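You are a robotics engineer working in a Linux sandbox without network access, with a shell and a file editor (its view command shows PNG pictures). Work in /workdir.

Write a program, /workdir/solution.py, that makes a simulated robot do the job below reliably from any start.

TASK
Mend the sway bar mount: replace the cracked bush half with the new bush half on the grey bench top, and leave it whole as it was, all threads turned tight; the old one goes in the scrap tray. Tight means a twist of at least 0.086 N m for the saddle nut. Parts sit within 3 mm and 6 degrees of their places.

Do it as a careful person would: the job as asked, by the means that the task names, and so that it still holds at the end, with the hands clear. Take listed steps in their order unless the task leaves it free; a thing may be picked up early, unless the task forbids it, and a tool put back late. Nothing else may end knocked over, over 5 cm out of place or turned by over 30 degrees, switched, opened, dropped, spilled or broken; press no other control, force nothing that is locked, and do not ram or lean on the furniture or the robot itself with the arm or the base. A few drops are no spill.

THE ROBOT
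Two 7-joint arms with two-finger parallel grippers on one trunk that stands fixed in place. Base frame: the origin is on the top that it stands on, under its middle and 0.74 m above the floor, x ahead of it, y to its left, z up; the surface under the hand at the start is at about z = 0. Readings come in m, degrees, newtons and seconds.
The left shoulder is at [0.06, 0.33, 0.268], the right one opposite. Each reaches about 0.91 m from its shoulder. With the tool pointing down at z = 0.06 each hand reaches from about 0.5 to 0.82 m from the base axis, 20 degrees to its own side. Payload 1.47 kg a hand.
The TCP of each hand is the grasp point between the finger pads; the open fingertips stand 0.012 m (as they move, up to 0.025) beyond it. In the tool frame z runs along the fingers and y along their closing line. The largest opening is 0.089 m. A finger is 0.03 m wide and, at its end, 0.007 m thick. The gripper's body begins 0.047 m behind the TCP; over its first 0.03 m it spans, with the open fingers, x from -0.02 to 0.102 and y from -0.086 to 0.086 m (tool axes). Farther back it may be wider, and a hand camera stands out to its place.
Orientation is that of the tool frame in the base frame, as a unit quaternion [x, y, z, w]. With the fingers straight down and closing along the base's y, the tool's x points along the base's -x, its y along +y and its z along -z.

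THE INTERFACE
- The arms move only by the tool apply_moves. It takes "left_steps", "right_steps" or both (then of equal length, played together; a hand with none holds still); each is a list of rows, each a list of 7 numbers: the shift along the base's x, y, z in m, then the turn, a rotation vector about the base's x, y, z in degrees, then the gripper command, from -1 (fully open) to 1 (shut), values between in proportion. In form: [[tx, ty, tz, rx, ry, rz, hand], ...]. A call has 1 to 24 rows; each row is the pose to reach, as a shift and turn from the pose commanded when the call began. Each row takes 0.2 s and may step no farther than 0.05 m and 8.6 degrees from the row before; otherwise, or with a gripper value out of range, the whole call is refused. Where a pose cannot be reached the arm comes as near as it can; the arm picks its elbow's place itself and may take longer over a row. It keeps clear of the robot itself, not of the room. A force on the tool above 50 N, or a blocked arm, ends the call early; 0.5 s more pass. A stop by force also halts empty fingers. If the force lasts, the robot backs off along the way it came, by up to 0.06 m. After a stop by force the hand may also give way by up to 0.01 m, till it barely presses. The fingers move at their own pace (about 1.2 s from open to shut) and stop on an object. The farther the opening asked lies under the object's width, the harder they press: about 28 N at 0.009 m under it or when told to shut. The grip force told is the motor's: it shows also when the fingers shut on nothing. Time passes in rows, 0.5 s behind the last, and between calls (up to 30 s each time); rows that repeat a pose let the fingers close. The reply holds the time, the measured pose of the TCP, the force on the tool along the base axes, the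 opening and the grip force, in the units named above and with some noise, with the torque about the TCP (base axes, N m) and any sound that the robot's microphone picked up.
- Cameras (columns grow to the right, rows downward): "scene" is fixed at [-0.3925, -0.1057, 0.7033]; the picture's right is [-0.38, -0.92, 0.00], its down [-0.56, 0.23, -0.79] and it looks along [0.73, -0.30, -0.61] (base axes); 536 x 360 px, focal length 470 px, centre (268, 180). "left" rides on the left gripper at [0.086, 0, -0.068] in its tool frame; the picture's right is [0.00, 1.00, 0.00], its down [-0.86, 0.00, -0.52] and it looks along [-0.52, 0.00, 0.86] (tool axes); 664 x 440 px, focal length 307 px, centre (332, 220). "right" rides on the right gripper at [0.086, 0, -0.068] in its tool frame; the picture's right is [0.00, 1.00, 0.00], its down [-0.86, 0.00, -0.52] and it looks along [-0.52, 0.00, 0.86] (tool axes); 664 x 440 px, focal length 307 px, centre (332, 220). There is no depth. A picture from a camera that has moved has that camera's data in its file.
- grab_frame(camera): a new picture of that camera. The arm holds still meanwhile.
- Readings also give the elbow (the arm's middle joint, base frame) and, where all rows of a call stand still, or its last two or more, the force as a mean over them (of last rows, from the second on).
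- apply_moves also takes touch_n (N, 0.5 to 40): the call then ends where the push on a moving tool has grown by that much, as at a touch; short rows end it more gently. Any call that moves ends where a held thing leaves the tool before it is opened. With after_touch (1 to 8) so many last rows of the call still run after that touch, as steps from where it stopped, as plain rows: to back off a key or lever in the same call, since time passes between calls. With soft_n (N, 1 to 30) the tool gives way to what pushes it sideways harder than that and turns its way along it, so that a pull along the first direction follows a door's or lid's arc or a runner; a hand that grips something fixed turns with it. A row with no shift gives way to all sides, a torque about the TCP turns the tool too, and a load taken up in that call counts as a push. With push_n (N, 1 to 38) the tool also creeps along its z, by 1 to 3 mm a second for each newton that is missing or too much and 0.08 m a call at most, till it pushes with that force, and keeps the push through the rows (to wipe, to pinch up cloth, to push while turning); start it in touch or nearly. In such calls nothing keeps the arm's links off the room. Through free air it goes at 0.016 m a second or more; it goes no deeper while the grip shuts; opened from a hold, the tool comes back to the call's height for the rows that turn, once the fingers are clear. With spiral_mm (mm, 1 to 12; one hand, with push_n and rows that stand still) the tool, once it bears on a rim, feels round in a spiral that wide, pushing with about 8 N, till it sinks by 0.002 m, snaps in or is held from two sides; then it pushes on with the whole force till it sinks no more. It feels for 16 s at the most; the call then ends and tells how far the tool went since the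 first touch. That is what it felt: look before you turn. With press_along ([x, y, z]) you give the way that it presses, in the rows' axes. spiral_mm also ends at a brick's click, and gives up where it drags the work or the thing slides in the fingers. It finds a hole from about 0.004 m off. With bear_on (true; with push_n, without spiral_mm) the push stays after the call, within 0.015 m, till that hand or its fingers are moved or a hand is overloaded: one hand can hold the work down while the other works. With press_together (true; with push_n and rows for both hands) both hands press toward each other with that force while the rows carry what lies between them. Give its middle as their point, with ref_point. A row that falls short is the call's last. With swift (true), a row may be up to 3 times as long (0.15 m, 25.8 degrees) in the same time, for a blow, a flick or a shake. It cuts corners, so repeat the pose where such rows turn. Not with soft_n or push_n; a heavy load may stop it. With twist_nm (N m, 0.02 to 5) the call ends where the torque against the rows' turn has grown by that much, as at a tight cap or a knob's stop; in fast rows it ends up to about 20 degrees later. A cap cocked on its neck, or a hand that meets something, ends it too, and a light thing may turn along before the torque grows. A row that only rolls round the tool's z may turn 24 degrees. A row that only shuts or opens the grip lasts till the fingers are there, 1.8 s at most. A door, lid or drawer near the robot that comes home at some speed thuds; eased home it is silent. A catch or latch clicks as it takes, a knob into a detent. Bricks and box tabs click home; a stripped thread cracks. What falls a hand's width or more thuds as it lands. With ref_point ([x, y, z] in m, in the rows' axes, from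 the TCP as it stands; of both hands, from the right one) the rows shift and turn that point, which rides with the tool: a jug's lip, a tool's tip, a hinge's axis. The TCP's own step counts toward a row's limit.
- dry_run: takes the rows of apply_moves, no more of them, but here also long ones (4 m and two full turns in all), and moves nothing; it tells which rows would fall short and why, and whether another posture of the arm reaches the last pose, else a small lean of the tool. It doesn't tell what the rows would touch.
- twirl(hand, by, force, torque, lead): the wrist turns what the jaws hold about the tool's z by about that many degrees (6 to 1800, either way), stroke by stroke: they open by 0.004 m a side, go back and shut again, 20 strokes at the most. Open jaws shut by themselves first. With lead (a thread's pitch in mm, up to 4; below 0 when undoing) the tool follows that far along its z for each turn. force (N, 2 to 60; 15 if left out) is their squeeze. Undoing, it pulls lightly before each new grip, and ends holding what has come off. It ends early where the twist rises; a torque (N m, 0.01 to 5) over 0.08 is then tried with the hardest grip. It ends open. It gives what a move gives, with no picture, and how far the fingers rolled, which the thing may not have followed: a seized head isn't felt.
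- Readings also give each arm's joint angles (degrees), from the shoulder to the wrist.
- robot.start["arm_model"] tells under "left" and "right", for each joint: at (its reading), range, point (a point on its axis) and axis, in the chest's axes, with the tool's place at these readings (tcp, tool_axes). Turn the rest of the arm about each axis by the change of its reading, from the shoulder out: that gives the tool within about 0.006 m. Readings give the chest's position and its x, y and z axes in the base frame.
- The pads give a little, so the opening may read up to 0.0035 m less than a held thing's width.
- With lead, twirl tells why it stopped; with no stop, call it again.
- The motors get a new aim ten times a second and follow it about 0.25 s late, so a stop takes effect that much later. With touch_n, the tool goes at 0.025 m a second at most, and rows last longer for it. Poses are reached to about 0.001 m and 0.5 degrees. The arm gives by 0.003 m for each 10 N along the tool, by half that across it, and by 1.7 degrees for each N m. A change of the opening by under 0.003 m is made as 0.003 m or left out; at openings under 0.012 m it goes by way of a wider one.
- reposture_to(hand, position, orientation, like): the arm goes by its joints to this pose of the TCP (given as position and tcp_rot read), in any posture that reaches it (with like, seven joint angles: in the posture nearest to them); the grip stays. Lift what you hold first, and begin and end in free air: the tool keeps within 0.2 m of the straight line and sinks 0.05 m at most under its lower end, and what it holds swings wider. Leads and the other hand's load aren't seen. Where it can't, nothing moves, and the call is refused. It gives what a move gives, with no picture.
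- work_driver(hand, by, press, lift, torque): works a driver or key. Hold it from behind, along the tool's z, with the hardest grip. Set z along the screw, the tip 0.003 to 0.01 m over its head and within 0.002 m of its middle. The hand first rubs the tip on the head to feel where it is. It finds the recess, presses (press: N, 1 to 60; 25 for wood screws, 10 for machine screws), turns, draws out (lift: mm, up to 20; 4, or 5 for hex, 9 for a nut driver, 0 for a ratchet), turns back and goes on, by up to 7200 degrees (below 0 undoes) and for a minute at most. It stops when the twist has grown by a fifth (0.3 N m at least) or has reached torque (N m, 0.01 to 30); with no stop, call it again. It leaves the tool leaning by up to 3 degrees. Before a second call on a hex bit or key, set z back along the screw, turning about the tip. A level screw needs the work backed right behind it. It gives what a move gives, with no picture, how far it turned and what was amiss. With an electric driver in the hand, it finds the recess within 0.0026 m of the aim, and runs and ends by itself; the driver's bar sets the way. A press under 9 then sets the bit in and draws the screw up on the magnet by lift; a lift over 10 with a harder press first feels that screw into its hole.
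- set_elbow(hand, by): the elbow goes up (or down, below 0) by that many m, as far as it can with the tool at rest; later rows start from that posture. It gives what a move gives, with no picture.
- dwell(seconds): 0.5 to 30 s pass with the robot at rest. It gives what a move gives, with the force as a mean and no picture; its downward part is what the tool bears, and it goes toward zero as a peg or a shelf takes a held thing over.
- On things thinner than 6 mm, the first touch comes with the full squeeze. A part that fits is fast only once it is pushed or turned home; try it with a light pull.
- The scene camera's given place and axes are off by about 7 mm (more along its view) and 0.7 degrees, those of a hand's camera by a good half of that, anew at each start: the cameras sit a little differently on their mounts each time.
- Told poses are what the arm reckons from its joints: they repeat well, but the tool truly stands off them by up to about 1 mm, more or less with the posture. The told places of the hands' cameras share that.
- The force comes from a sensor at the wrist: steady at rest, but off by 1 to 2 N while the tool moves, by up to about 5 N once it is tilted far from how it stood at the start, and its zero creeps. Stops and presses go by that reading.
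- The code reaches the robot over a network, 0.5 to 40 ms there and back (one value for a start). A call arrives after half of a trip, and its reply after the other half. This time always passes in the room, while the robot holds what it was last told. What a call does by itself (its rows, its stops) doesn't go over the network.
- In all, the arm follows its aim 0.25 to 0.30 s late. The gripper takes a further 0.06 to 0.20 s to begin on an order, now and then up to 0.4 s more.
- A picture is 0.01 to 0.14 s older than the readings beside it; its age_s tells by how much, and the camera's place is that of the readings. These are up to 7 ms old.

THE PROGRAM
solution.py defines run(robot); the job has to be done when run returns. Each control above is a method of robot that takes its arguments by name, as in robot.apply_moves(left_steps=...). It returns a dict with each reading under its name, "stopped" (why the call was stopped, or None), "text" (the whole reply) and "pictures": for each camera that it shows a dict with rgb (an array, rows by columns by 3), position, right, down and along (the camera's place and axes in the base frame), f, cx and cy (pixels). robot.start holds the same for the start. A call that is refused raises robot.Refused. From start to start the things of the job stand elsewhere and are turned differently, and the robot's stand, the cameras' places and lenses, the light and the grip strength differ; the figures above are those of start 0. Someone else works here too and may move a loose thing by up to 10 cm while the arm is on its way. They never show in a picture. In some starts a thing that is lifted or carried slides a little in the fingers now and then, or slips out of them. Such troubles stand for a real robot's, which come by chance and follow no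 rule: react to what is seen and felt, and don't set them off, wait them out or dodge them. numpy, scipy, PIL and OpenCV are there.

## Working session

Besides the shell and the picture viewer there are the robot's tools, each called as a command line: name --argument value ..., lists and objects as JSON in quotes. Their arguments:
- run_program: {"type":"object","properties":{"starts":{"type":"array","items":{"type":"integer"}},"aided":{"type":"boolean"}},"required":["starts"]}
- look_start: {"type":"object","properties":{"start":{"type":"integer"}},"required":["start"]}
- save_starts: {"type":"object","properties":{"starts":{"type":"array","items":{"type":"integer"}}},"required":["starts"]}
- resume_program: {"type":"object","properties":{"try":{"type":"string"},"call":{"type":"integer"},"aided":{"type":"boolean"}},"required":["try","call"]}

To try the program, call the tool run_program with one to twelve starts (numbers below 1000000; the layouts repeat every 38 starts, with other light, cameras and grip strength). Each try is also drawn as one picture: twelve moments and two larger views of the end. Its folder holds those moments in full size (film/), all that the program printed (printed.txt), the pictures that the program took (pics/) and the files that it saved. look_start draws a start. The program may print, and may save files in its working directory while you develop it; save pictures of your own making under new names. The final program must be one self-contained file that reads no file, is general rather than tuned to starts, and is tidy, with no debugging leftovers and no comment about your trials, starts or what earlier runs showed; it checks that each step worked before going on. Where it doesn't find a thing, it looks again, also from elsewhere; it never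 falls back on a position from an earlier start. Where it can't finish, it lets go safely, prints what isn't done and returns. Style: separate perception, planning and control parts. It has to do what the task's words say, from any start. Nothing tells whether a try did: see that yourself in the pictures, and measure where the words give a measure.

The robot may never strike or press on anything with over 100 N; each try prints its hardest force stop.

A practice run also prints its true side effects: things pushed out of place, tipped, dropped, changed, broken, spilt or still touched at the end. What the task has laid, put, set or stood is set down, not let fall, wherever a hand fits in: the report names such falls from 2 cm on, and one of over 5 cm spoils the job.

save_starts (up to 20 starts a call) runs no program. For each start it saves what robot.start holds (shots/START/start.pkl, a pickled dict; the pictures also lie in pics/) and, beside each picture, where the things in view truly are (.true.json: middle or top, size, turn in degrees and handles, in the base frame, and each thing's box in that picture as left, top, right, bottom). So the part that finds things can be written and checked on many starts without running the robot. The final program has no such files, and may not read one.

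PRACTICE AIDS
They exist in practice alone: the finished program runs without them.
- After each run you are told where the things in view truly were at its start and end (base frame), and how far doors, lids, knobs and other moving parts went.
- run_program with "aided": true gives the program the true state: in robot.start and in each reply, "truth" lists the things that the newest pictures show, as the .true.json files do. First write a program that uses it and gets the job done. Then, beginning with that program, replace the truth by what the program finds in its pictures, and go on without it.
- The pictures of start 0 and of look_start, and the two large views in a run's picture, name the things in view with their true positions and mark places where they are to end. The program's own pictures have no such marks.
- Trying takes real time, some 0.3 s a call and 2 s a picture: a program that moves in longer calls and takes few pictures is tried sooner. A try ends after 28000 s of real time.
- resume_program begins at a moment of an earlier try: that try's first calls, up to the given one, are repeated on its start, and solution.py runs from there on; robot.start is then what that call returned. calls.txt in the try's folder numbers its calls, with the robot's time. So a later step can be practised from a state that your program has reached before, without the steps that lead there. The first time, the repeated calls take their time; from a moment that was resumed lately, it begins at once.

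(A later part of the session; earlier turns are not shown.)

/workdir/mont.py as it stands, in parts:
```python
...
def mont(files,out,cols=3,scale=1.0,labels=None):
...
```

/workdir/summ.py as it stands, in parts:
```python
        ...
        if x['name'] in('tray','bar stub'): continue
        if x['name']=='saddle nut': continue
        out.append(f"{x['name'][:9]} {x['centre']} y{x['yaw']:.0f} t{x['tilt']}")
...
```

```bash
cd /workdir; head -45 $(ls -d runs/* | tail -1)/printed.txt | sed 's/stopped in row//; s/(right hand): the//; s/saddle nut//g; s/e \[[^]]*\]//' | cut -c1-170
```

```text
grip 353.1 [0.3601, -0.3093, 0.029]  y -15.3 F [-0.1, -0.1, -0.7] T [0.01, -0.03, 0.01] op 0.0168 27.9  
lift 354.9 [0.3602, -0.3096, 0.1157]  y -15.3 F [-0.5, -0.1, -0.9] T [0.0, -0.08, 0.01] op 0.0168 27.6  
carry 356.7 [0.2589, -0.302, 0.1145]  y 14.5 F [-0.7, -0.3, -1.1] T [0.05, -0.11, 0.01] op 0.0168 27.9  
touch 359.1 [0.259, -0.3012, 0.0906]  y 14.9 F [-0.2, -0.3, -0.2] T [0.06, -0.08, 0.01] op 0.0168 27.9  6  force on the tool changed by as much as was asked; the  
      [('', [0.331, -0.26, 0.007], -45.0, 0), ('', [0.259, -0.301, 0.068], -15.0, 0)]
stroke 362.7 [0.2587, -0.3018, 0.0898]  y -105.3 F [-1.7, -0.6, 3.2] T [0.02, -0.05, 0.02] op 0.0168 27.6  
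      [('', [0.331, -0.26, 0.007], -45.0, 0), ('', [0.259, -0.301, 0.067], -135.0, 0)]
stroke 373.0 [0.2586, -0.302, 0.0886]  y -105.0 F [-1.3, -0.6, -0.6] T [0.04, -0.1, 0.0] op 0.0168 27.3  
stroke 383.5 [0.2586, -0.3014, 0.0879]  y -105.3 F [-0.6, -0.1, -0.8] T [0.02, -0.03, 0.0] op 0.0168 28.4  
stroke 393.0 [0.2587, -0.3019, 0.0868]  y -105.2 F [-1.2, -0.6, -0.5] T [0.03, -0.07, 0.01] op 0.0168 27.6  
stroke 403.1 [0.2587, -0.3017, 0.0868]  y -105.3 F [-1.0, -0.4, -0.5] T [-0.01, -0.04, 0.0] op 0.0168 28.0  
      [('', [0.331, -0.26, 0.007], -45.0, 0), ('', [0.259, -0.301, 0.065], 105.0, 0)]
stroke 412.9 [0.2587, -0.3015, 0.0865]  y -105.1 F [-1.3, -0.1, -0.6] T [-0.02, -0.08, 0.0] op 0.0168 28.1  
stroke 422.6 [0.2588, -0.3012, 0.086]  y -105.1 F [-1.1, -0.3, -0.4] T [0.03, -0.05, 0.02] op 0.0168 27.6  
stroke 432.7 [0.2585, -0.3014, 0.0855]  y -105.4 F [-1.6, -0.3, -0.6] T [0.01, -0.12, 0.01] op 0.0168 27.7  
stroke 442.2 [0.2585, -0.3012, 0.0854]  y -105.2 F [-0.9, 0.1, -0.5] T [-0.03, -0.09, 0.01] op 0.0168 27.6  
      [('', [0.331, -0.26, 0.007], -45.0, 0), ('', [0.259, -0.301, 0.063], -15.0, 0)]
stroke 452.1 [0.2587, -0.3018, 0.0845]  y -105.0 F [-1.2, -0.4, -0.4] T [-0.02, -0.08, 0.0] op 0.0172 27.9  
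stroke 462.3 [0.2584, -0.302, 0.0839]  y -105.3 F [-1.2, -1.1, -0.6] T [0.1, -0.06, 0.0] op 0.0168 27.8  
stroke 472.5 [0.2586, -0.3015, 0.0835]  y -105.1 F [-1.3, -0.1, -0.8] T [-0.06, -0.17, 0.02] op 0.0168 27.4  
stroke 482.3 [0.2587, -0.3013, 0.0831]  y -105.4 F [-1.6, 2.8, 0.5] T [0.1, -0.06, 0.03] op 0.0168 28.1  
      [('', [0.331, -0.26, 0.007], -45.0, 0), ('', [0.259, -0.301, 0.061], -135.0, 0)]
stroke 493.3 [0.2587, -0.3016, 0.0824]  y -105.3 F [-1.2, -0.7, -0.6] T [0.1, -0.08, -0.01] op 0.0168 27.9  
stroke 502.2 [0.2587, -0.3016, 0.0821]  y -72.6 F [-1.1, -0.1, -0.1] T [-0.02, -0.08, -0.08] op 0.0168 27.8  13  torque grew by the amount asked; the commanded pose is 
      [('', [0.331, -0.26, 0.007], -45.0, 0), ('', [0.259, -0.301, 0.061], 18.0, 0)]
more 503.1 [0.2587, -0.3016, 0.0821]  y -73.7 F [-0.4, -0.1, -0.4] T [0.04, 0.05, 0.04] op 0.0168 28.0  
more 503.8 [0.2587, -0.3016, 0.0821]  y -75.0 F [-0.5, 0.2, -0.5] T [0.0, -0.1, 0.01] op 0.0168 27.7  
more 504.6 [0.2587, -0.3016, 0.0821]  y -76.4 F [-0.1, -0.1, -0.5] T [-0.07, -0.14, 0.16] op 0.0172 28.0  
more 505.4 [0.2587, -0.3016, 0.0821]  y -77.8 F [-0.3, -0.3, -0.7] T [0.0, -0.07, 0.22] op 0.0172 28.3  
      [('', [0.331, -0.26, 0.007], -45.0, 0), ('', [0.259, -0.301, 0.061], 13.0, 0)]
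more 506.2 [0.2587, -0.3016, 0.0821]  y -79.7 F [-0.9, -0.4, -0.4] T [0.04, -0.03, 0.28] op 0.0172 28.2  
more 507.0 [0.2587, -0.3016, 0.0821]  y -80.8 F [-0.8, -0.2, -0.2] T [0.07, -0.08, 0.31] op 0.0172 27.4  
more 507.8 [0.2587, -0.3015, 0.0821]  y -82.5 F [-0.8, -0.6, -0.4] T [0.03, -0.09, 0.35] op 0.0172 28.2  
more 508.5 [0.2587, -0.3015, 0.0821]  y -84.0 F [-0.5, -0.9, -0.4] T [0.09, -0.01, 0.37] op 0.0172 27.1  
      [('', [0.331, -0.26, 0.007], -45.0, 0), ('', [0.259, -0.301, 0.061], 8.0, 0)]
more 509.3 [0.2587, -0.3015, 0.0821]  y -85.2 F [-0.5, -0.3, 0.2] T [0.0, -0.03, 0.41] op 0.0172 27.6  
more 510.1 [0.2587, -0.3015, 0.0821]  y -86.8 F [-0.2, -0.6, -0.7] T [0.08, 0.04, 0.41] op 0.0172 27.8  
more 510.9 [0.2586, -0.3013, 0.0821]  y -88.3 F [0.2, 0.0, -0.4] T [-0.01, -0.12, 0.38] op 0.0175 27.9  
more 511.7 [0.2587, -0.3012, 0.0821]  y -89.8 F [0.0, 0.5, -0.5] T [0.0, -0.2, 0.35] op 0.0175 28.2  
      [('', [0.331, -0.26, 0.007], -45.0, 0), ('', [0.259, -0.301, 0.061], 5.0, 0)]
more 512.5 [0.2587, -0.3012, 0.0821]  y -91.5 F [-0.3, 0.3, -0.7] T [-0.04, -0.1, 0.34] op 0.0179 27.7  
more 513.2 [0.2587, -0.3011, 0.0821]  y -93.0 F [-0.7, 0.0, -0.1] T [0.02, -0.1, 0.38] op 0.0179 28.4  
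more 514.0 [0.2587, -0.3007, 0.082]  y -94.6 F [-0.3, 0.0, -0.4] T [0.0, -0.12, 0.37] op 0.0183 28.2  
more 514.8 [0.2587, -0.301, 0.082]  y -95.9 F [-0.6, 2.5, -0.5] T [0.1, 0.01, 0.33] op 0.0183 28.0  
      [('', [0.331, -0.26, 0.007], -45.0, 0), ('', [0.259, -0.301, 0.061], 5.0, 0)]
```

```bash
cd /workdir && ls && cat src/a_base.py && cat kin.py && cat exp_lib.py
```

```text
T.py
crop.py
exp_lib.py
geo.py
kin.py
kt.py
lib0.py
mont.py
pics
probe_head.py
runs
shots
solution.py
src
start0
summ.py
import math

import cv2
import numpy as np
from scipy import ndimage
from scipy.spatial import ConvexHull
from scipy.spatial.transform import Rotation as Rot

UP = np.array([0.0, 0.0, 1.0])
FULL_OPENING = 0.0889


class Trouble(Exception):
    """A step did not work."""


def wrap(angle, period=360.0):
    return (angle + period / 2) % period - period / 2


def heading(yaw):
    return np.array([math.cos(math.radians(yaw)), math.sin(math.radians(yaw)), 0.0])


def bearing(vector):
    return math.degrees(math.atan2(vector[1], vector[0]))


def at_height(point, z):
    return np.array([point[0], point[1], z])


def pointing_down(yaw):
    """The tool frame with the fingers down and the camera toward this yaw."""
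    x = heading(yaw)
    return np.column_stack([x, np.cross(-UP, x), -UP])


def tip_reach(opening):
    """How far the fingertips stand beyond the TCP."""
    return float(np.interp(opening, [0.0, 0.017, 0.032, 0.044, 0.052, 0.07, FULL_OPENING],
                           [0.0250, 0.0255, 0.0249, 0.0238, 0.0227, 0.0186, 0.0125]))


class Kinematics:
    """Forward and inverse kinematics of one arm, from the model that the robot tells."""

    def __init__(self, model, chest):
        self.q0 = np.radians(model['at'])
        self.limits = np.radians(model['range'])
        self.points = np.array(model['point']) + chest
        axes = np.array(model['axis'])
        self.axes = axes / np.linalg.norm(axes, axis=1)[:, None]
        self.tcp = np.array(model['tcp']) + chest
        self.tool = Rot.from_matrix(np.array(model['tool_axes']).T).as_matrix()
        self.shoulder = self.points[0]

    def forward(self, q):
        """Joint points, joint axes, TCP and tool frame for rows of joint angles (radians)."""
        q = np.atleast_2d(q)
        R = np.broadcast_to(np.eye(3), (len(q), 3, 3))
        t = np.zeros((len(q), 3))
        points, axes = [], []
        for j in range(7):
            point = R @ self.points[j] + t
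            points.append(point)
            axes.append(R @ self.axes[j])
            R = R @ Rot.from_rotvec(np.outer(q[:, j] - self.q0[j], self.axes[j])).as_matrix()
            t = point - R @ self.points[j]
        return np.stack(points, 1), np.stack(axes, 1), R @ self.tcp + t, R @ self.tool

    def inverse(self, q, position, frame, steps=25):
        """Damped least squares from each row of q; returns the angles and which rows arrived."""
        q = np.array(np.atleast_2d(q), float)
        for step in range(steps + 1):
            points, axes, tcp, tool = self.forward(q)
            turn = Rot.from_matrix(frame @ tool.transpose(0, 2, 1)).as_rotvec()
            error = np.hstack([position - tcp, 0.2 * turn])
            if step == steps:
                break
            J = np.concatenate([np.cross(axes, tcp[:, None] - points), 0.2 * axes], 2)
            gram = J.transpose(0, 2, 1) @ J + 1e-4 * np.eye(6)
            change = (J @ np.linalg.solve(gram, error[..., None]))[..., 0]
            q += change * np.minimum(1, 0.5 / (np.abs(change).max(1) + 1e-9))[:, None]
        middle = self.limits.mean(1)
        q = middle + (q - middle + np.pi) % (2 * np.pi) - np.pi
        return q, np.linalg.norm(error, axis=1) < 5e-4

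    def margin(self, q):
        """How far each row is from the joints' ends, in degrees."""
        return np.degrees(np.minimum(q - self.limits[:, 0], self.limits[:, 1] - q))
S={'right':np.array([0.06,-0.33]),'left':np.array([0.06,0.33])}
def G(w): return float(np.clip(1-2*w/0.0889,-1,1))
class A:
    def __init__(s,robot,h='right'):
        s.r=robot; s.h=h; s.last=robot.start; s.g=G(s.last[h+'_opening']) if s.last[h+'_finger_force']<8 else 1; s.sync()
    def sync(s): s.c=s.p.copy(); s.cy=s.yaw; s.cR=s.R
    @property
    def p(s): return np.array(s.last[s.h+'_position'])
    @property
    def R(s): return Rot.from_quat(s.last[s.h+'_tcp_rot']).as_matrix()
    @property
    def yaw(s): return bearing(s.R[:,0])
    def psi(s,p,yaw): return (yaw-bearing(np.array(p[:2])-S[s.h])+170)%360-170
    def go(s,p,yaw=None,step=0.04,tag=None,**kw):
        p=np.array(p,float); y0=bearing(s.cR[:,0])
        dy=0 if yaw is None else (bearing(p[:2]-S[s.h])+s.psi(p,yaw))-(bearing(s.c[:2]-S[s.h])+s.psi(s.c,y0))
        n=max(1,math.ceil(np.linalg.norm(p-s.c)/step),math.ceil(abs(dy)/8))
        c0=s.c.copy()
        for i in range(0,n,24):
            rows=[]
            for k in range(i+1,min(n,i+24)+1):
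                rows.append(list(c0+(p-c0)*k/n-s.c)+list((Rot.from_matrix(pointing_down(y0+dy*(k/n))@s.cR.T)).as_rotvec(degrees=True))+[s.g])
            s.last=s.r.apply_moves(**{s.h+'_steps':rows},**kw)
            if s.last['stopped'] or any('out of reach' in k for k in s.last) or 'push_n' in kw: s.sync(); break
            s.c=c0+(p-c0)*k/n; s.cR=pointing_down(y0+dy*k/n)
        if tag is not None or s.last['stopped']: s.rep(tag or '')
        return s.last
    def grip(s,w,tag=None):
        s.g=G(w); s.last=s.r.apply_moves(**{s.h+'_steps':[[0,0,0,0,0,0,s.g]]})
        if tag is not None: s.rep(tag)
    def rep(s,tag=''):
        r=s.last;h=s.h
        skip=('text','truth','pictures','clock','chest position','chest axes','stopped')
        extra={k:v for k,v in r.items() if k not in skip and not k.startswith('left') and not k.startswith('right_') and not k.startswith('right joints') and not k.startswith('stopped')}
        print(tag,r['clock'],r[h+'_position'],'e',((s.p-s.c)*1000).round(1),'y %.1f'%s.yaw,'F',r[h+'_force'],'T',r[h+'_wrist_torque'],'op',r[h+'_opening'],r[h+'_finger_force'],(r['stopped'] or '')[:90],extra or '')
    def pic(s,name=None,cam=None):
        r=s.r.grab_frame(camera=cam or s.h)
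        if name: print('     ',[(t['name'],t['centre'],t['yaw'],t.get('tilt')) for t in r.get('truth',[]) if name in t['name']])
        return r
    def twirl(s,**kw):
        s.last=s.r.twirl(hand=s.h,**kw); s.sync(); s.rep('twirl')
        s.g=1 if s.last[s.h+'_finger_force']>8 else G(s.last[s.h+'_opening'])
    def tuck(s):
        hub=np.array([0.33,-0.42,0.25])
        s.last=s.r.reposture_to(hand=s.h,position=list(hub),orientation=list(Rot.from_matrix(pointing_down(-40)).as_quat()),like=[75,-35,-68,128,145,-71,-116]); s.sync()
```

```bash
cd /workdir && cat geo.py mont.py crop.py T.py && sed -n 40,100p runs/015_start3/printed.txt | cut -c1-220
```

```text
import numpy as np,json,pickle,cv2
def cam(f):
    c=json.load(open(f.replace('.png','.json'))); c={k:np.array(v) for k,v in c.items()}; c['rgb']=cv2.imread(f)[...,::-1].copy(); return c
def onz(c,u,v,z=0):
    d=c['along']+c['right']*(u-c['cx'])/c['f']+c['down']*(v-c['cy'])/c['f']; return c['position']+d*(z-c['position'][2])/d[2]
def proj(c,P):
    d=np.asarray(P)-c['position']; z=d@c['along']; return np.stack([c['cx']+c['f']*(d@c['right'])/z,c['cy']+c['f']*(d@c['down'])/z],-1),z
def ortho(c,x0,x1,y0,y1,res,z=0):
    X,Y=np.meshgrid(np.arange(x1,x0,-res),np.arange(y1,y0,-res),indexing='ij')
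    uv,d=proj(c,np.stack([X,Y,X*0+z],-1)); uv[d<=0]=-9
    return cv2.remap(c['rgb'],uv[...,0].astype('f4')-.5,uv[...,1].astype('f4')-.5,cv2.INTER_LINEAR)
import sys,numpy as np
from PIL import Image,ImageDraw
def mont(files,out,cols=3,scale=1.0,labels=None):
    ims=[Image.open(f).convert('RGB') if isinstance(f,str) else Image.fromarray(f) for f in files]
    w=int(max(i.width for i in ims)*scale);h=int(max(i.height for i in ims)*scale)
    rows=(len(ims)+cols-1)//cols
    M=Image.new('RGB',(w*cols,h*rows))
    for k,i in enumerate(ims):
        i=i.resize((int(i.width*scale),int(i.height*scale)),Image.LANCZOS)
        ImageDraw.Draw(i).text((3,3),str(labels[k]) if labels else str(k),fill=(0,255,0))
        M.paste(i,((k%cols)*w,(k//cols)*h))
    M.save(out)
from PIL import Image,ImageDraw
import numpy as np
def crop(f,box,s,grid=True):
    im=(Image.open(f).convert('RGB') if isinstance(f,str) else Image.fromarray(f)).crop(box)
    im=im.resize((im.width*s,im.height*s),Image.BICUBIC)
    if grid:
        d=ImageDraw.Draw(im)
        for x in range((box[0]//20+1)*20,box[2],20): d.line([((x-box[0])*s,0),((x-box[0])*s,6)],fill=(0,255,0)); d.text(((x-box[0])*s,7),str(x),fill=(0,255,0))
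        for y in range((box[1]//20+1)*20,box[3],20): d.line([(0,(y-box[1])*s),(6,(y-box[1])*s)],fill=(0,255,0)); d.text((7,(y-box[1])*s),str(y),fill=(0,255,0))
    return np.array(im)
T=[(0, [0.204, -0.476], 85.0, [0.212, -0.255], -45.0, [0.422, -0.352]), (1, [0.262, -0.457], -160.0, [0.212, -0.255], -45.0, [0.513, -0.337]), (2, [0.241, -0.507], -102.0, [0.212, -0.255], -45.0, [0.4, -0.399]), (3, [0.248, -0.391], -146.0, [0.212, -0.255], -45.0, [0.532, -0.321]), (4, [0.224, -0.444], -36.0, [0.212, -0.255], -45.0, [0.487, -0.406]), (5, [0.222, -0.468], -131.0, [0.212, -0.255], -45.0, [0.445, -0.399]), (6, [0.292, -0.52], 142.0, [0.212, -0.255], -45.0, [0.54, -0.318]), (7, [0.331, -0.486], -79.0, [0.212, -0.255], -45.0, [0.466, -0.355]), (8, [0.195, -0.456], -97.0, [0.212, -0.255], -45.0, [0.407, -0.351]), (9, [0.32, -0.27], -44.0, [0.212, -0.255], -45.0, [0.307, -0.51]), (10, [0.256, -0.373], -52.0, [0.177, -0.219], -45.0, [0.427, -0.452]), (11, [0.263, -0.445], 1.0, [0.212, -0.255], -45.0, [0.406, -0.392]), (12, [0.015, -0.206], 133.0, [0.17, 0.07], -90.0, [0.185, -0.115]), (13, [0.255, -0.464], -163.0, [0.212, -0.255], -45.0, [0.369, -0.541]), (14, [0.331, -0.352], -88.0, [0.212, -0.255], -45.0, [0.474, -0.511]), (15, [0.193, -0.396], 58.0, [0.212, -0.255], -45.0, [0.376, -0.437]), (16, [0.248, -0.517], -33.0, [0.212, -0.255], -45.0, [0.418, -0.402]), (17, [0.321, -0.194], 60.0, [0.212, -0.255], -45.0, [0.374, -0.508]), (18, [0.215, -0.419], 147.0, [0.212, -0.255], -45.0, [0.412, -0.37]), (19, [0.186, -0.448], 111.0, [0.212, -0.255], -45.0, [0.444, -0.538]), (20, [0.018, -0.182], -31.0, [0.17, -0.03], -90.0, [0.256, -0.291]), (21, [0.296, -0.508], 20.0, [0.212, -0.255], -45.0, [0.559, -0.367]), (22, [0.367, -0.333], -72.0, [0.212, -0.255], -45.0, [0.437, -0.454]), (23,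 [0.301, -0.395], 82.0, [0.212, -0.255], -45.0, [0.454, -0.482]), (24, [0.25, -0.481], -91.0, [0.212, -0.255], -45.0, [0.427, -0.336]), (25, [0.236, -0.523], -85.0, [0.212, -0.255], -45.0, [0.375, -0.403]), (26, [0.209, -0.39], -17.0, [0.212, -0.255], -45.0, [0.355, -0.536]), (27, [0.109, -0.007], -107.0, [0.17, 0.17], -90.0, [0.236, -0.177]), (28, [0.32, -0.272], -61.0, [0.212, -0.255], -45.0, [0.407, -0.425]), (29, [0.197, -0.389], -95.0, [0.212, -0.255], -45.0, [0.337, -0.482]), (30, [0.37, -0.355], 52.0, [0.212, -0.255], -45.0, [0.399, -0.519]), (31, [0.233, -0.427], -144.0, [0.212, -0.255], -45.0, [0.441, -0.506]), (32, [0.288, -0.456], -8.0, [0.177, -0.219], -45.0, [0.505, -0.367]), (33, [0.19, -0.437], 7.0, [0.212, -0.255], -45.0, [0.568, -0.34]), (34, [0.166, -0.452], -1.0, [0.212, -0.255], -45.0, [0.377, -0.428]), (35, [0.008, -0.116], 118.0, [0.17, 0.17], -90.0, [0.213, -0.09]), (36, [0.366, -0.348], -48.0, [0.212, -0.255], -45.0, [0.345, -0.526]), (37, [0.291, -0.493], -73.0, [0.212, -0.255], -45.0, [0.484, -0.29])]
      [('saddle nut', [0.331, -0.26, 0.007], -45.0, 0), ('saddle nut', [0.259, -0.301, 0.061], 5.0, 0)]
more 512.5 [0.2587, -0.3012, 0.0821] e [0.  0.4 0. ] y -91.5 F [-0.3, 0.3, -0.7] T [-0.04, -0.1, 0.34] op 0.0179 27.7  
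more 513.2 [0.2587, -0.3011, 0.0821] e [0.  0.5 0. ] y -93.0 F [-0.7, 0.0, -0.1] T [0.02, -0.1, 0.38] op 0.0179 28.4  
more 514.0 [0.2587, -0.3007, 0.082] e [ 0.   0.9 -0.1] y -94.6 F [-0.3, 0.0, -0.4] T [0.0, -0.12, 0.37] op 0.0183 28.2  
more 514.8 [0.2587, -0.301, 0.082] e [ 0.   0.6 -0.1] y -95.9 F [-0.6, 2.5, -0.5] T [0.1, 0.01, 0.33] op 0.0183 28.0  
      [('saddle nut', [0.331, -0.26, 0.007], -45.0, 0), ('saddle nut', [0.259, -0.301, 0.061], 5.0, 0)]
grip 524.9 [0.3307, -0.2594, 0.0283] e [-0.3  0.6 -0.2] y -14.8 F [-0.4, -0.5, -0.2] T [0.06, -0.06, 0.02] op 0.0168 28.3  
lift 526.6 [0.3306, -0.2599, 0.1153] e [-0.4  0.1  0.3] y -14.8 F [-0.3, -0.4, -0.4] T [0.04, -0.06, 0.01] op 0.0168 28.4  
carry 529.0 [0.1653, -0.208, 0.1149] e [-0.1 -0.1 -0.1] y 14.9 F [-0.6, -0.8, -1.0] T [0.09, -0.1, 0.02] op 0.0168 28.3  
touch 0.004 531.6 [0.168, -0.2106, 0.0894] e [0. 0. 0.] y 15.1 F [-0.6, -0.5, 0.1] T [0.09, -0.07, 0.02] op 0.0168 28.1 stopped in row 7 (right hand): the force on the tool changed by as much as was asked; the  
      [('saddle nut', [0.169, -0.21, 0.069], -15.0, 0), ('saddle nut', [0.259, -0.301, 0.061], 5.0, 0)]
touch 0.003 535.0 [0.1679, -0.2092, 0.0892] e [0. 0. 0.] y 15.1 F [-0.3, -0.4, 0.3] T [0.08, -0.03, 0.01] op 0.0168 28.1 stopped in row 6 (right hand): the force on the tool changed by as much as was asked; the  
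      [('saddle nut', [0.169, -0.209, 0.069], -15.0, 0), ('saddle nut', [0.259, -0.301, 0.061], 5.0, 0)]
touch 0.002 538.4 [0.1652, -0.2083, 0.0889] e [0. 0. 0.] y 15.1 F [-4.8, 1.5, 0.6] T [0.15, -0.01, 0.01] op 0.0168 27.9 stopped in row 6 (right hand): the force on the tool changed by as much as was asked; the  
      [('saddle nut', [0.165, -0.208, 0.068], -15.0, 0), ('saddle nut', [0.259, -0.301, 0.061], 5.0, 0)]
touch -0.002 541.9 [0.1647, -0.2082, 0.0893] e [0. 0. 0.] y 15.1 F [-0.9, -0.2, -0.1] T [0.04, -0.06, 0.0] op 0.0168 27.4 stopped in row 7 (right hand): the force on the tool changed by as much as was asked; the  
      [('saddle nut', [0.165, -0.208, 0.068], -15.0, 0), ('saddle nut', [0.259, -0.301, 0.061], 5.0, 0)]
touch 545.2 [0.1656, -0.2081, 0.0896] e [0. 0. 0.] y 15.1 F [-4.5, 1.9, 0.2] T [0.07, 0.0, 0.01] op 0.0168 27.6 stopped in row 6 (right hand): the force on the tool changed by as much as was asked; the  
      [('saddle nut', [0.165, -0.208, 0.068], -15.0, 0), ('saddle nut', [0.259, -0.301, 0.061], 5.0, 0)]
stroke 549.4 [0.1656, -0.2082, 0.0891] e [ 0.2 -0.3  1. ] y -105.0 F [-5.3, 2.6, 3.6] T [0.05, -0.05, 0.0] op 0.0168 28.0  
      [('saddle nut', [0.165, -0.208, 0.067], -135.0, 0), ('saddle nut', [0.259, -0.301, 0.061], 5.0, 0)]
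stroke 560.4 [0.1653, -0.2094, 0.0877] e [-0.1 -1.5  0.1] y -105.0 F [-8.6, 1.1, 1.0] T [0.03, -0.14, 0.04] op 0.0168 28.2  
stroke 571.5 [0.1652, -0.2093, 0.0872] e [-0.2 -1.4  0.1] y -105.2 F [-8.2, 1.3, 1.3] T [0.02, -0.14, 0.03] op 0.0168 28.0  
stroke 583.5 [0.1654, -0.2095, 0.0867] e [-0.  -1.6  0.1] y -105.0 F [-8.4, 0.7, 1.5] T [0.1, -0.11, 0.03] op 0.0172 27.9  
stroke 593.9 [0.1652, -0.2096, 0.0862] e [-0.2 -1.7  0.1] y -105.2 F [-6.5, -2.3, 1.2] T [0.09, -0.13, 0.03] op 0.0168 28.2  
      [('saddle nut', [0.165, -0.208, 0.065], 105.0, 0), ('saddle nut', [0.259, -0.301, 0.061], 5.0, 0)]
stroke 604.2 [0.1653, -0.2092, 0.0857] e [-0.1 -1.3  0.1] y -105.0 F [-7.8, 2.1, 1.1] T [0.12, -0.1, 0.03] op 0.0168 28.0  
stroke 615.5 [0.1653, -0.2094, 0.0851] e [-0.1 -1.5  0. ] y -105.0 F [-7.4, 1.5, 1.1] T [0.08, -0.03, 0.0] op 0.0168 27.6  
stroke 628.7 [0.1653, -0.2088, 0.0847] e [-0.1 -0.9  0.1] y -105.1 F [-6.9, 1.9, 1.0] T [0.09, -0.14, 0.02] op 0.0168 28.3  
stroke 639.4 [0.1653, -0.2094, 0.0844] e [-0.1 -1.5  0.3] y -105.0 F [-7.6, 2.0, 0.6] T [0.04, -0.03, 0.03] op 0.0168 28.2  
      [('saddle nut', [0.165, -0.208, 0.063], -15.0, 0), ('saddle nut', [0.259, -0.301, 0.061], 5.0, 0)]
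stroke 651.5 [0.1653, -0.2092, 0.0841] e [-0.1 -1.3  0.5] y -105.2 F [-6.5, 2.6, 0.4] T [0.09, 0.12, 0.03] op 0.0168 27.9  
stroke 662.9 [0.1653, -0.2093, 0.0832] e [-0.1 -1.4  0.1] y -105.0 F [-8.1, 1.4, 0.6] T [0.1, -0.18, 0.03] op 0.0168 27.8  
stroke 673.8 [0.1653, -0.2093, 0.083] e [-0.1 -1.4  0.4] y -105.2 F [-7.3, 1.3, 1.0] T [0.11, -0.12, 0.03] op 0.0168 27.3  
stroke 684.3 [0.1653, -0.2097, 0.0823] e [-0.1 -1.8  0.2] y -105.0 F [-6.0, -2.1, 1.3] T [0.12, -0.11, 0.03] op 0.0168 27.8  
      [('saddle nut', [0.165, -0.208, 0.061], -135.0, 0), ('saddle nut', [0.259, -0.301, 0.061], 5.0, 0)]
stroke 694.9 [0.165, -0.2091, 0.0817] e [-0.4 -1.2  0.1] y -105.0 F [-7.6, 1.3, 1.5] T [0.17, -0.06, 0.0] op 0.0172 28.0  
stroke 704.6 [0.1658, -0.2092, 0.0813] e [0. 0. 0.] y -72.8 F [-0.8, -0.6, 0.1] T [0.2, -0.06, 0.08] op 0.0168 27.7 stopped in row 14 (right hand): the torque grew by the amount asked; the commanded pose is 
      [('saddle nut', [0.165, -0.208, 0.061], 17.0, 0), ('saddle nut', [0.259, -0.301, 0.061], 5.0, 0)]
more 705.4 [0.1657, -0.2092, 0.0813] e [-0.1  0.   0. ] y -76.0 F [-0.7, -0.9, 0.2] T [0.14, -0.1, 0.22] op 0.0168 27.7  
more 706.2 [0.1656, -0.2091, 0.0813] e [-0.2  0.1  0. ] y -80.0 F [-1.0, -0.2, -0.1] T [0.12, 0.01, 0.25] op 0.0172 27.9  
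more 707.0 [0.1655, -0.2091, 0.0813] e [-0.3  0.1  0. ] y -83.8 F [-0.2, -0.4, -0.1] T [0.01, -0.21, 0.26] op 0.0172 27.7  
more 707.8 [0.1654, -0.2089, 0.0813] e [-0.4  0.3  0. ] y -87.9 F [-0.7, -0.5, -0.3] T [0.15, -0.01, 0.45] op 0.0175 28.1  
      [('saddle nut', [0.165, -0.208, 0.061], 5.0, 0), ('saddle nut', [0.259, -0.301, 0.061], 5.0, 0)]
more 708.6 [0.1653, -0.2089, 0.0813] e [-0.5  0.3  0. ] y -91.9 F [-0.2, -0.3, -0.2] T [0.02, -0.03, 0.38] op 0.0179 27.7  
more 709.3 [0.1653, -0.2088, 0.0813] e [-0.5  0.4  0. ] y -96.1 F [-0.1, -0.3, -0.1] T [0.06, -0.07, 0.28] op 0.0183 28.1  
more 710.1 [0.1653, -0.2095, 0.0814] e [-0.5 -0.3  0.1] y -100.0 F [-3.5, -0.3, -0.2] T [0.07, -0.04, 0.31] op 0.0187 28.0  
more 710.9 [0.1652, -0.2097, 0.0814] e [-0.6 -0.5  0.1] y -103.1 F [-3.7, -0.8, 0.1] T [0.11, -0.01, 0.25] op 0.0191 27.9  
      [('saddle nut', [0.165, -0.208, 0.061], 5.0, 0), ('saddle nut', [0.259, -0.301, 0.061], 5.0, 0)]
more 711.7 [0.1652, -0.2098, 0.0814] e [0. 0. 0.] y -103.2 F [-3.9, -0.3, 0.5] T [0.1, 0.08, 0.28] op 0.0191 27.8  {'right hand out of reach, approached as far as the arm can': "row 1 (row 1: the arm would meet the robot
more 712.5 [0.1651, -0.2098, 0.0814] e [0. 0. 0.] y -103.5 F [-3.0, -0.4, -0.4] T [0.08, 0.06, -0.02] op 0.0191 28.0  {'right hand out of reach, approached as far as the arm can': "row 1 (row 1: the arm would meet the ro
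more 713.2 [0.1651, -0.2098, 0.0814] e [0. 0. 0.] y -103.6 F [-3.7, 0.1, -0.6] T [0.0, -0.07, 0.17] op 0.0191 27.8  {'right hand out of reach, approached as far as the arm can': "row 1 (row 1: the arm would meet the robo
more 714.0 [0.1651, -0.2098, 0.0814] e [0. 0. 0.] y -103.6 F [-3.3, -0.4, -0.2] T [0.14, 0.13, 0.08] op 0.0191 28.3  {'right hand out of reach, approached as far as the arm can': "row 1 (row 1: the arm would meet the rob
      [('saddle nut', [0.165, -0.208, 0.061], 5.0, 0), ('saddle nut', [0.259, -0.301, 0.061], 5.0, 0)]
more 714.8 [0.1651, -0.2098, 0.0814] e [0. 0. 0.] y -103.6 F [-3.8, 0.0, -0.4] T [-0.01, -0.11, 0.08] op 0.0191 27.9  {'right hand out of reach, approached as far as the arm can': "row 1 (row 1: the arm would meet the ro
more 715.6 [0.1651, -0.2098, 0.0814] e [0. 0. 0.] y -103.6 F [-3.8, -0.5, 0.4] T [0.16, 0.04, 0.25] op 0.0191 28.0  {'right hand out of reach, approached as far as the arm can': "row 1 (row 1: the arm would meet the robo
more 716.4 [0.1651, -0.2098, 0.0814] e [0. 0. 0.] y -103.6 F [-3.6, -0.3, -0.1] T [0.12, 0.05, 0.03] op 0.0191 28.1  {'right hand out of reach, approached as far as the arm can': "row 1 (row 1: the arm would meet the rob
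more 717.1 [0.1651, -0.2098, 0.0814] e [0. 0. 0.] y -103.6 F [-4.1, -0.3, 0.1] T [0.15, 0.1, 0.25] op 0.0191 28.1  {'right hand out of reach, approached as far as the arm can': "row 1 (row 1: the arm would meet the robot
      [('saddle nut', [0.165, -0.208, 0.061], 5.0, 0), ('saddle nut', [0.259, -0.301, 0.061], 5.0, 0)]
```

```bash
cd /workdir && ls runs/005_start3/pics | grep png | wc -l; for r in 005 006 011 012 013 014 015; do echo $r $(ls runs/${r}_start3/pics | grep png | tr '\n' ' '); done; cat runs/012_start3/pics/001_right.json; ls shots/3 shots/3/pics; cat shots/3/pics/000_scene.true.json | head -c 2500
```

```text
15
005 000_left.png 000_right.png 000_scene.png 005_right.png 007_right.png 009_right.png 010_scene.png 012_right.png 014_right.png 017_right.png 019_right.png 021_right.png 024_right.png 027_right.png 030_right.png
006 000_left.png 000_right.png 000_scene.png 049_right.png 051_right.png 054_right.png 057_right.png
011 000_left.png 000_right.png 000_scene.png 005_right.png 008_right.png 016_right.png 023_right.png 027_right.png 036_right.png 042_right.png 046_right.png 048_right.png
012 049_right.png 055_right.png 058_right.png 064_right.png 068_right.png 071_right.png 074_right.png 077_right.png 083_right.png 087_right.png 090_right.png 095_right.png 098_right.png 104_right.png 108_right.png 111_right.png 113_right.png 116_right.png 119_right.png 126_right.png 129_right.png 131_right.png 133_right.png
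013 050_right.png 058_right.png 063_right.png 071_right.png 076_right.png 084_right.png 089_right.png 102_right.png 112_right.png 116_right.png 125_right.png 129_right.png 138_right.png 142_right.png 151_right.png 155_right.png 163_right.png 167_right.png
014 050_right.png 054_right.png 060_right.png 062_right.png 064_right.png 067_right.png 073_right.png 080_right.png 084_right.png 088_right.png 091_right.png 093_right.png 096_right.png 098_right.png
015 050_right.png 060_right.png 062_right.png 081_right.png 100_right.png 119_right.png 128_right.png 133_right.png 139_right.png 144_right.png 149_right.png 161_right.png 166_right.png 170_right.png 174_right.png 178_right.png 180_right.png 198_right.png 217_right.png 235_right.png 245_right.png 250_right.png 255_right.png 260_right.png 265_right.png
shots/3:
pics
start.pkl

shots/3/pics:
000_left.json
000_left.png
000_left.true.json
000_right.json
000_right.png
000_right.true.json
000_scene.json
000_scene.png
000_scene.true.json
{"time_s": 0.0, "things": [{"name": "bush half", "centre": [0.248, -0.391, 0.014], "size": [0.065, 0.044, 0.029], "yaw": -146.0, "tilt": 0, "foot_top_z": [0.0, 0.029], "box": [237, 251, 281, 289]}, {"name": "bar stub", "centre": [0.212, -0.255, 0.048], "size": [0.053, 0.124, 0.046], "yaw": -45.0, "tilt": 3, "foot_top_z": [0.024, 0.073], "box": [221, 184, 284, 225]}, {"name": "bush half", "centre": [0.212, -0.255, 0.063], "size": [0.065, 0.044, 0.029], "yaw": -45.0, "tilt": 180, "foot_top_z": [0.049, 0.078], "box": [234, 182, 272, 217]}, {"name": "saddle clamp", "centre": [0.212, -0.255, 0.066], "size": [0.164, 0.032, 0.034], "yaw": -45.0, "tilt": 0, "foot_top_z": [0.049, 0.083], "box": [224, 181, 285, 231]}, {"name": "saddle nut", "centre": [0.165, -0.208, 0.061], "size": [0.021, 0.02, 0.013], "yaw":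 -45.0, "tilt": 0, "foot_top_z": [0.054, 0.067], "box": [229, 177, 240, 188]}, {"name": "saddle nut", "centre": [0.259, -0.301, 0.061], "size": [0.021, 0.02, 0.013], "yaw": -45.0, "tilt": 0, "foot_top_z": [0.054, 0.067], "box": [267, 212, 279, 225]}, {"name": "cracked bush half", "centre": [0.212, -0.255, 0.034], "size": [0.065, 0.044, 0.029], "yaw": -45.0, "tilt": 0, "foot_top_z": [0.02, 0.049], "box": [246, 209, 272, 226]}, {"name": "tray", "top": [0.532, -0.321, 0.004], "size": [0.144, 0.114], "yaw": -70.0}, {"name": "leaflet", "centre": [0.342, -0.043, 0.133], "size": [0.42, 0.193, 0.265], "yaw": -44.0, "tilt": 0, "foot_top_z": [0.0, 0.265], "box": [239, 24, 431, 235]}, {"name": "scrap tray", "centre": [0.532, -0.321, 0.015], "size": [0.15, 0.12, 0.03], "yaw": -70.0, "tilt": 0, "foot_top_z": [0.0, 0.03], "box": [374, 225, 470, 302]}]}cat: runs/012_start3/pics/001_right.json: No such file or directory
```

View /workdir/start0/pics/000_scene.png

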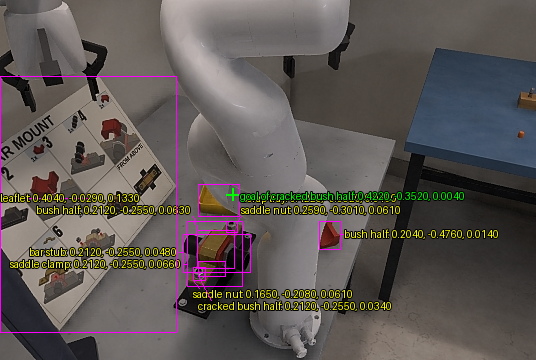

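```bash
cd /workdir && python3 -c "
from mont import mont
import glob
f=sorted(glob.glob('runs/005_start3/pics/0[0-3]*_right.png'))[1:]
mont(f,'pics/m1.png',3,0.85,[x[-13:] for x in f])
f=sorted(glob.glob('runs/012_start3/pics/*_right.png'))
mont(f[:12],'pics/m2.png',3,0.85,[x[-13:] for x in f[:12]])
mont(f[12:],'pics/m3.png',3,0.85,[x[-13:] for x in f[12:]])
"; cat runs/012_start3/pics/049_right.json
```

```text
{"position": [0.2725, -0.1934, 0.1884], "right": [0.7087, -0.7055, -0.0065], "down": [-0.6009, -0.6083, 0.5185], "along": [-0.3697, -0.3635, -0.855], "f": 306.6, "cx": 332.0, "cy": 220.0, "age_s": 0.042}
```

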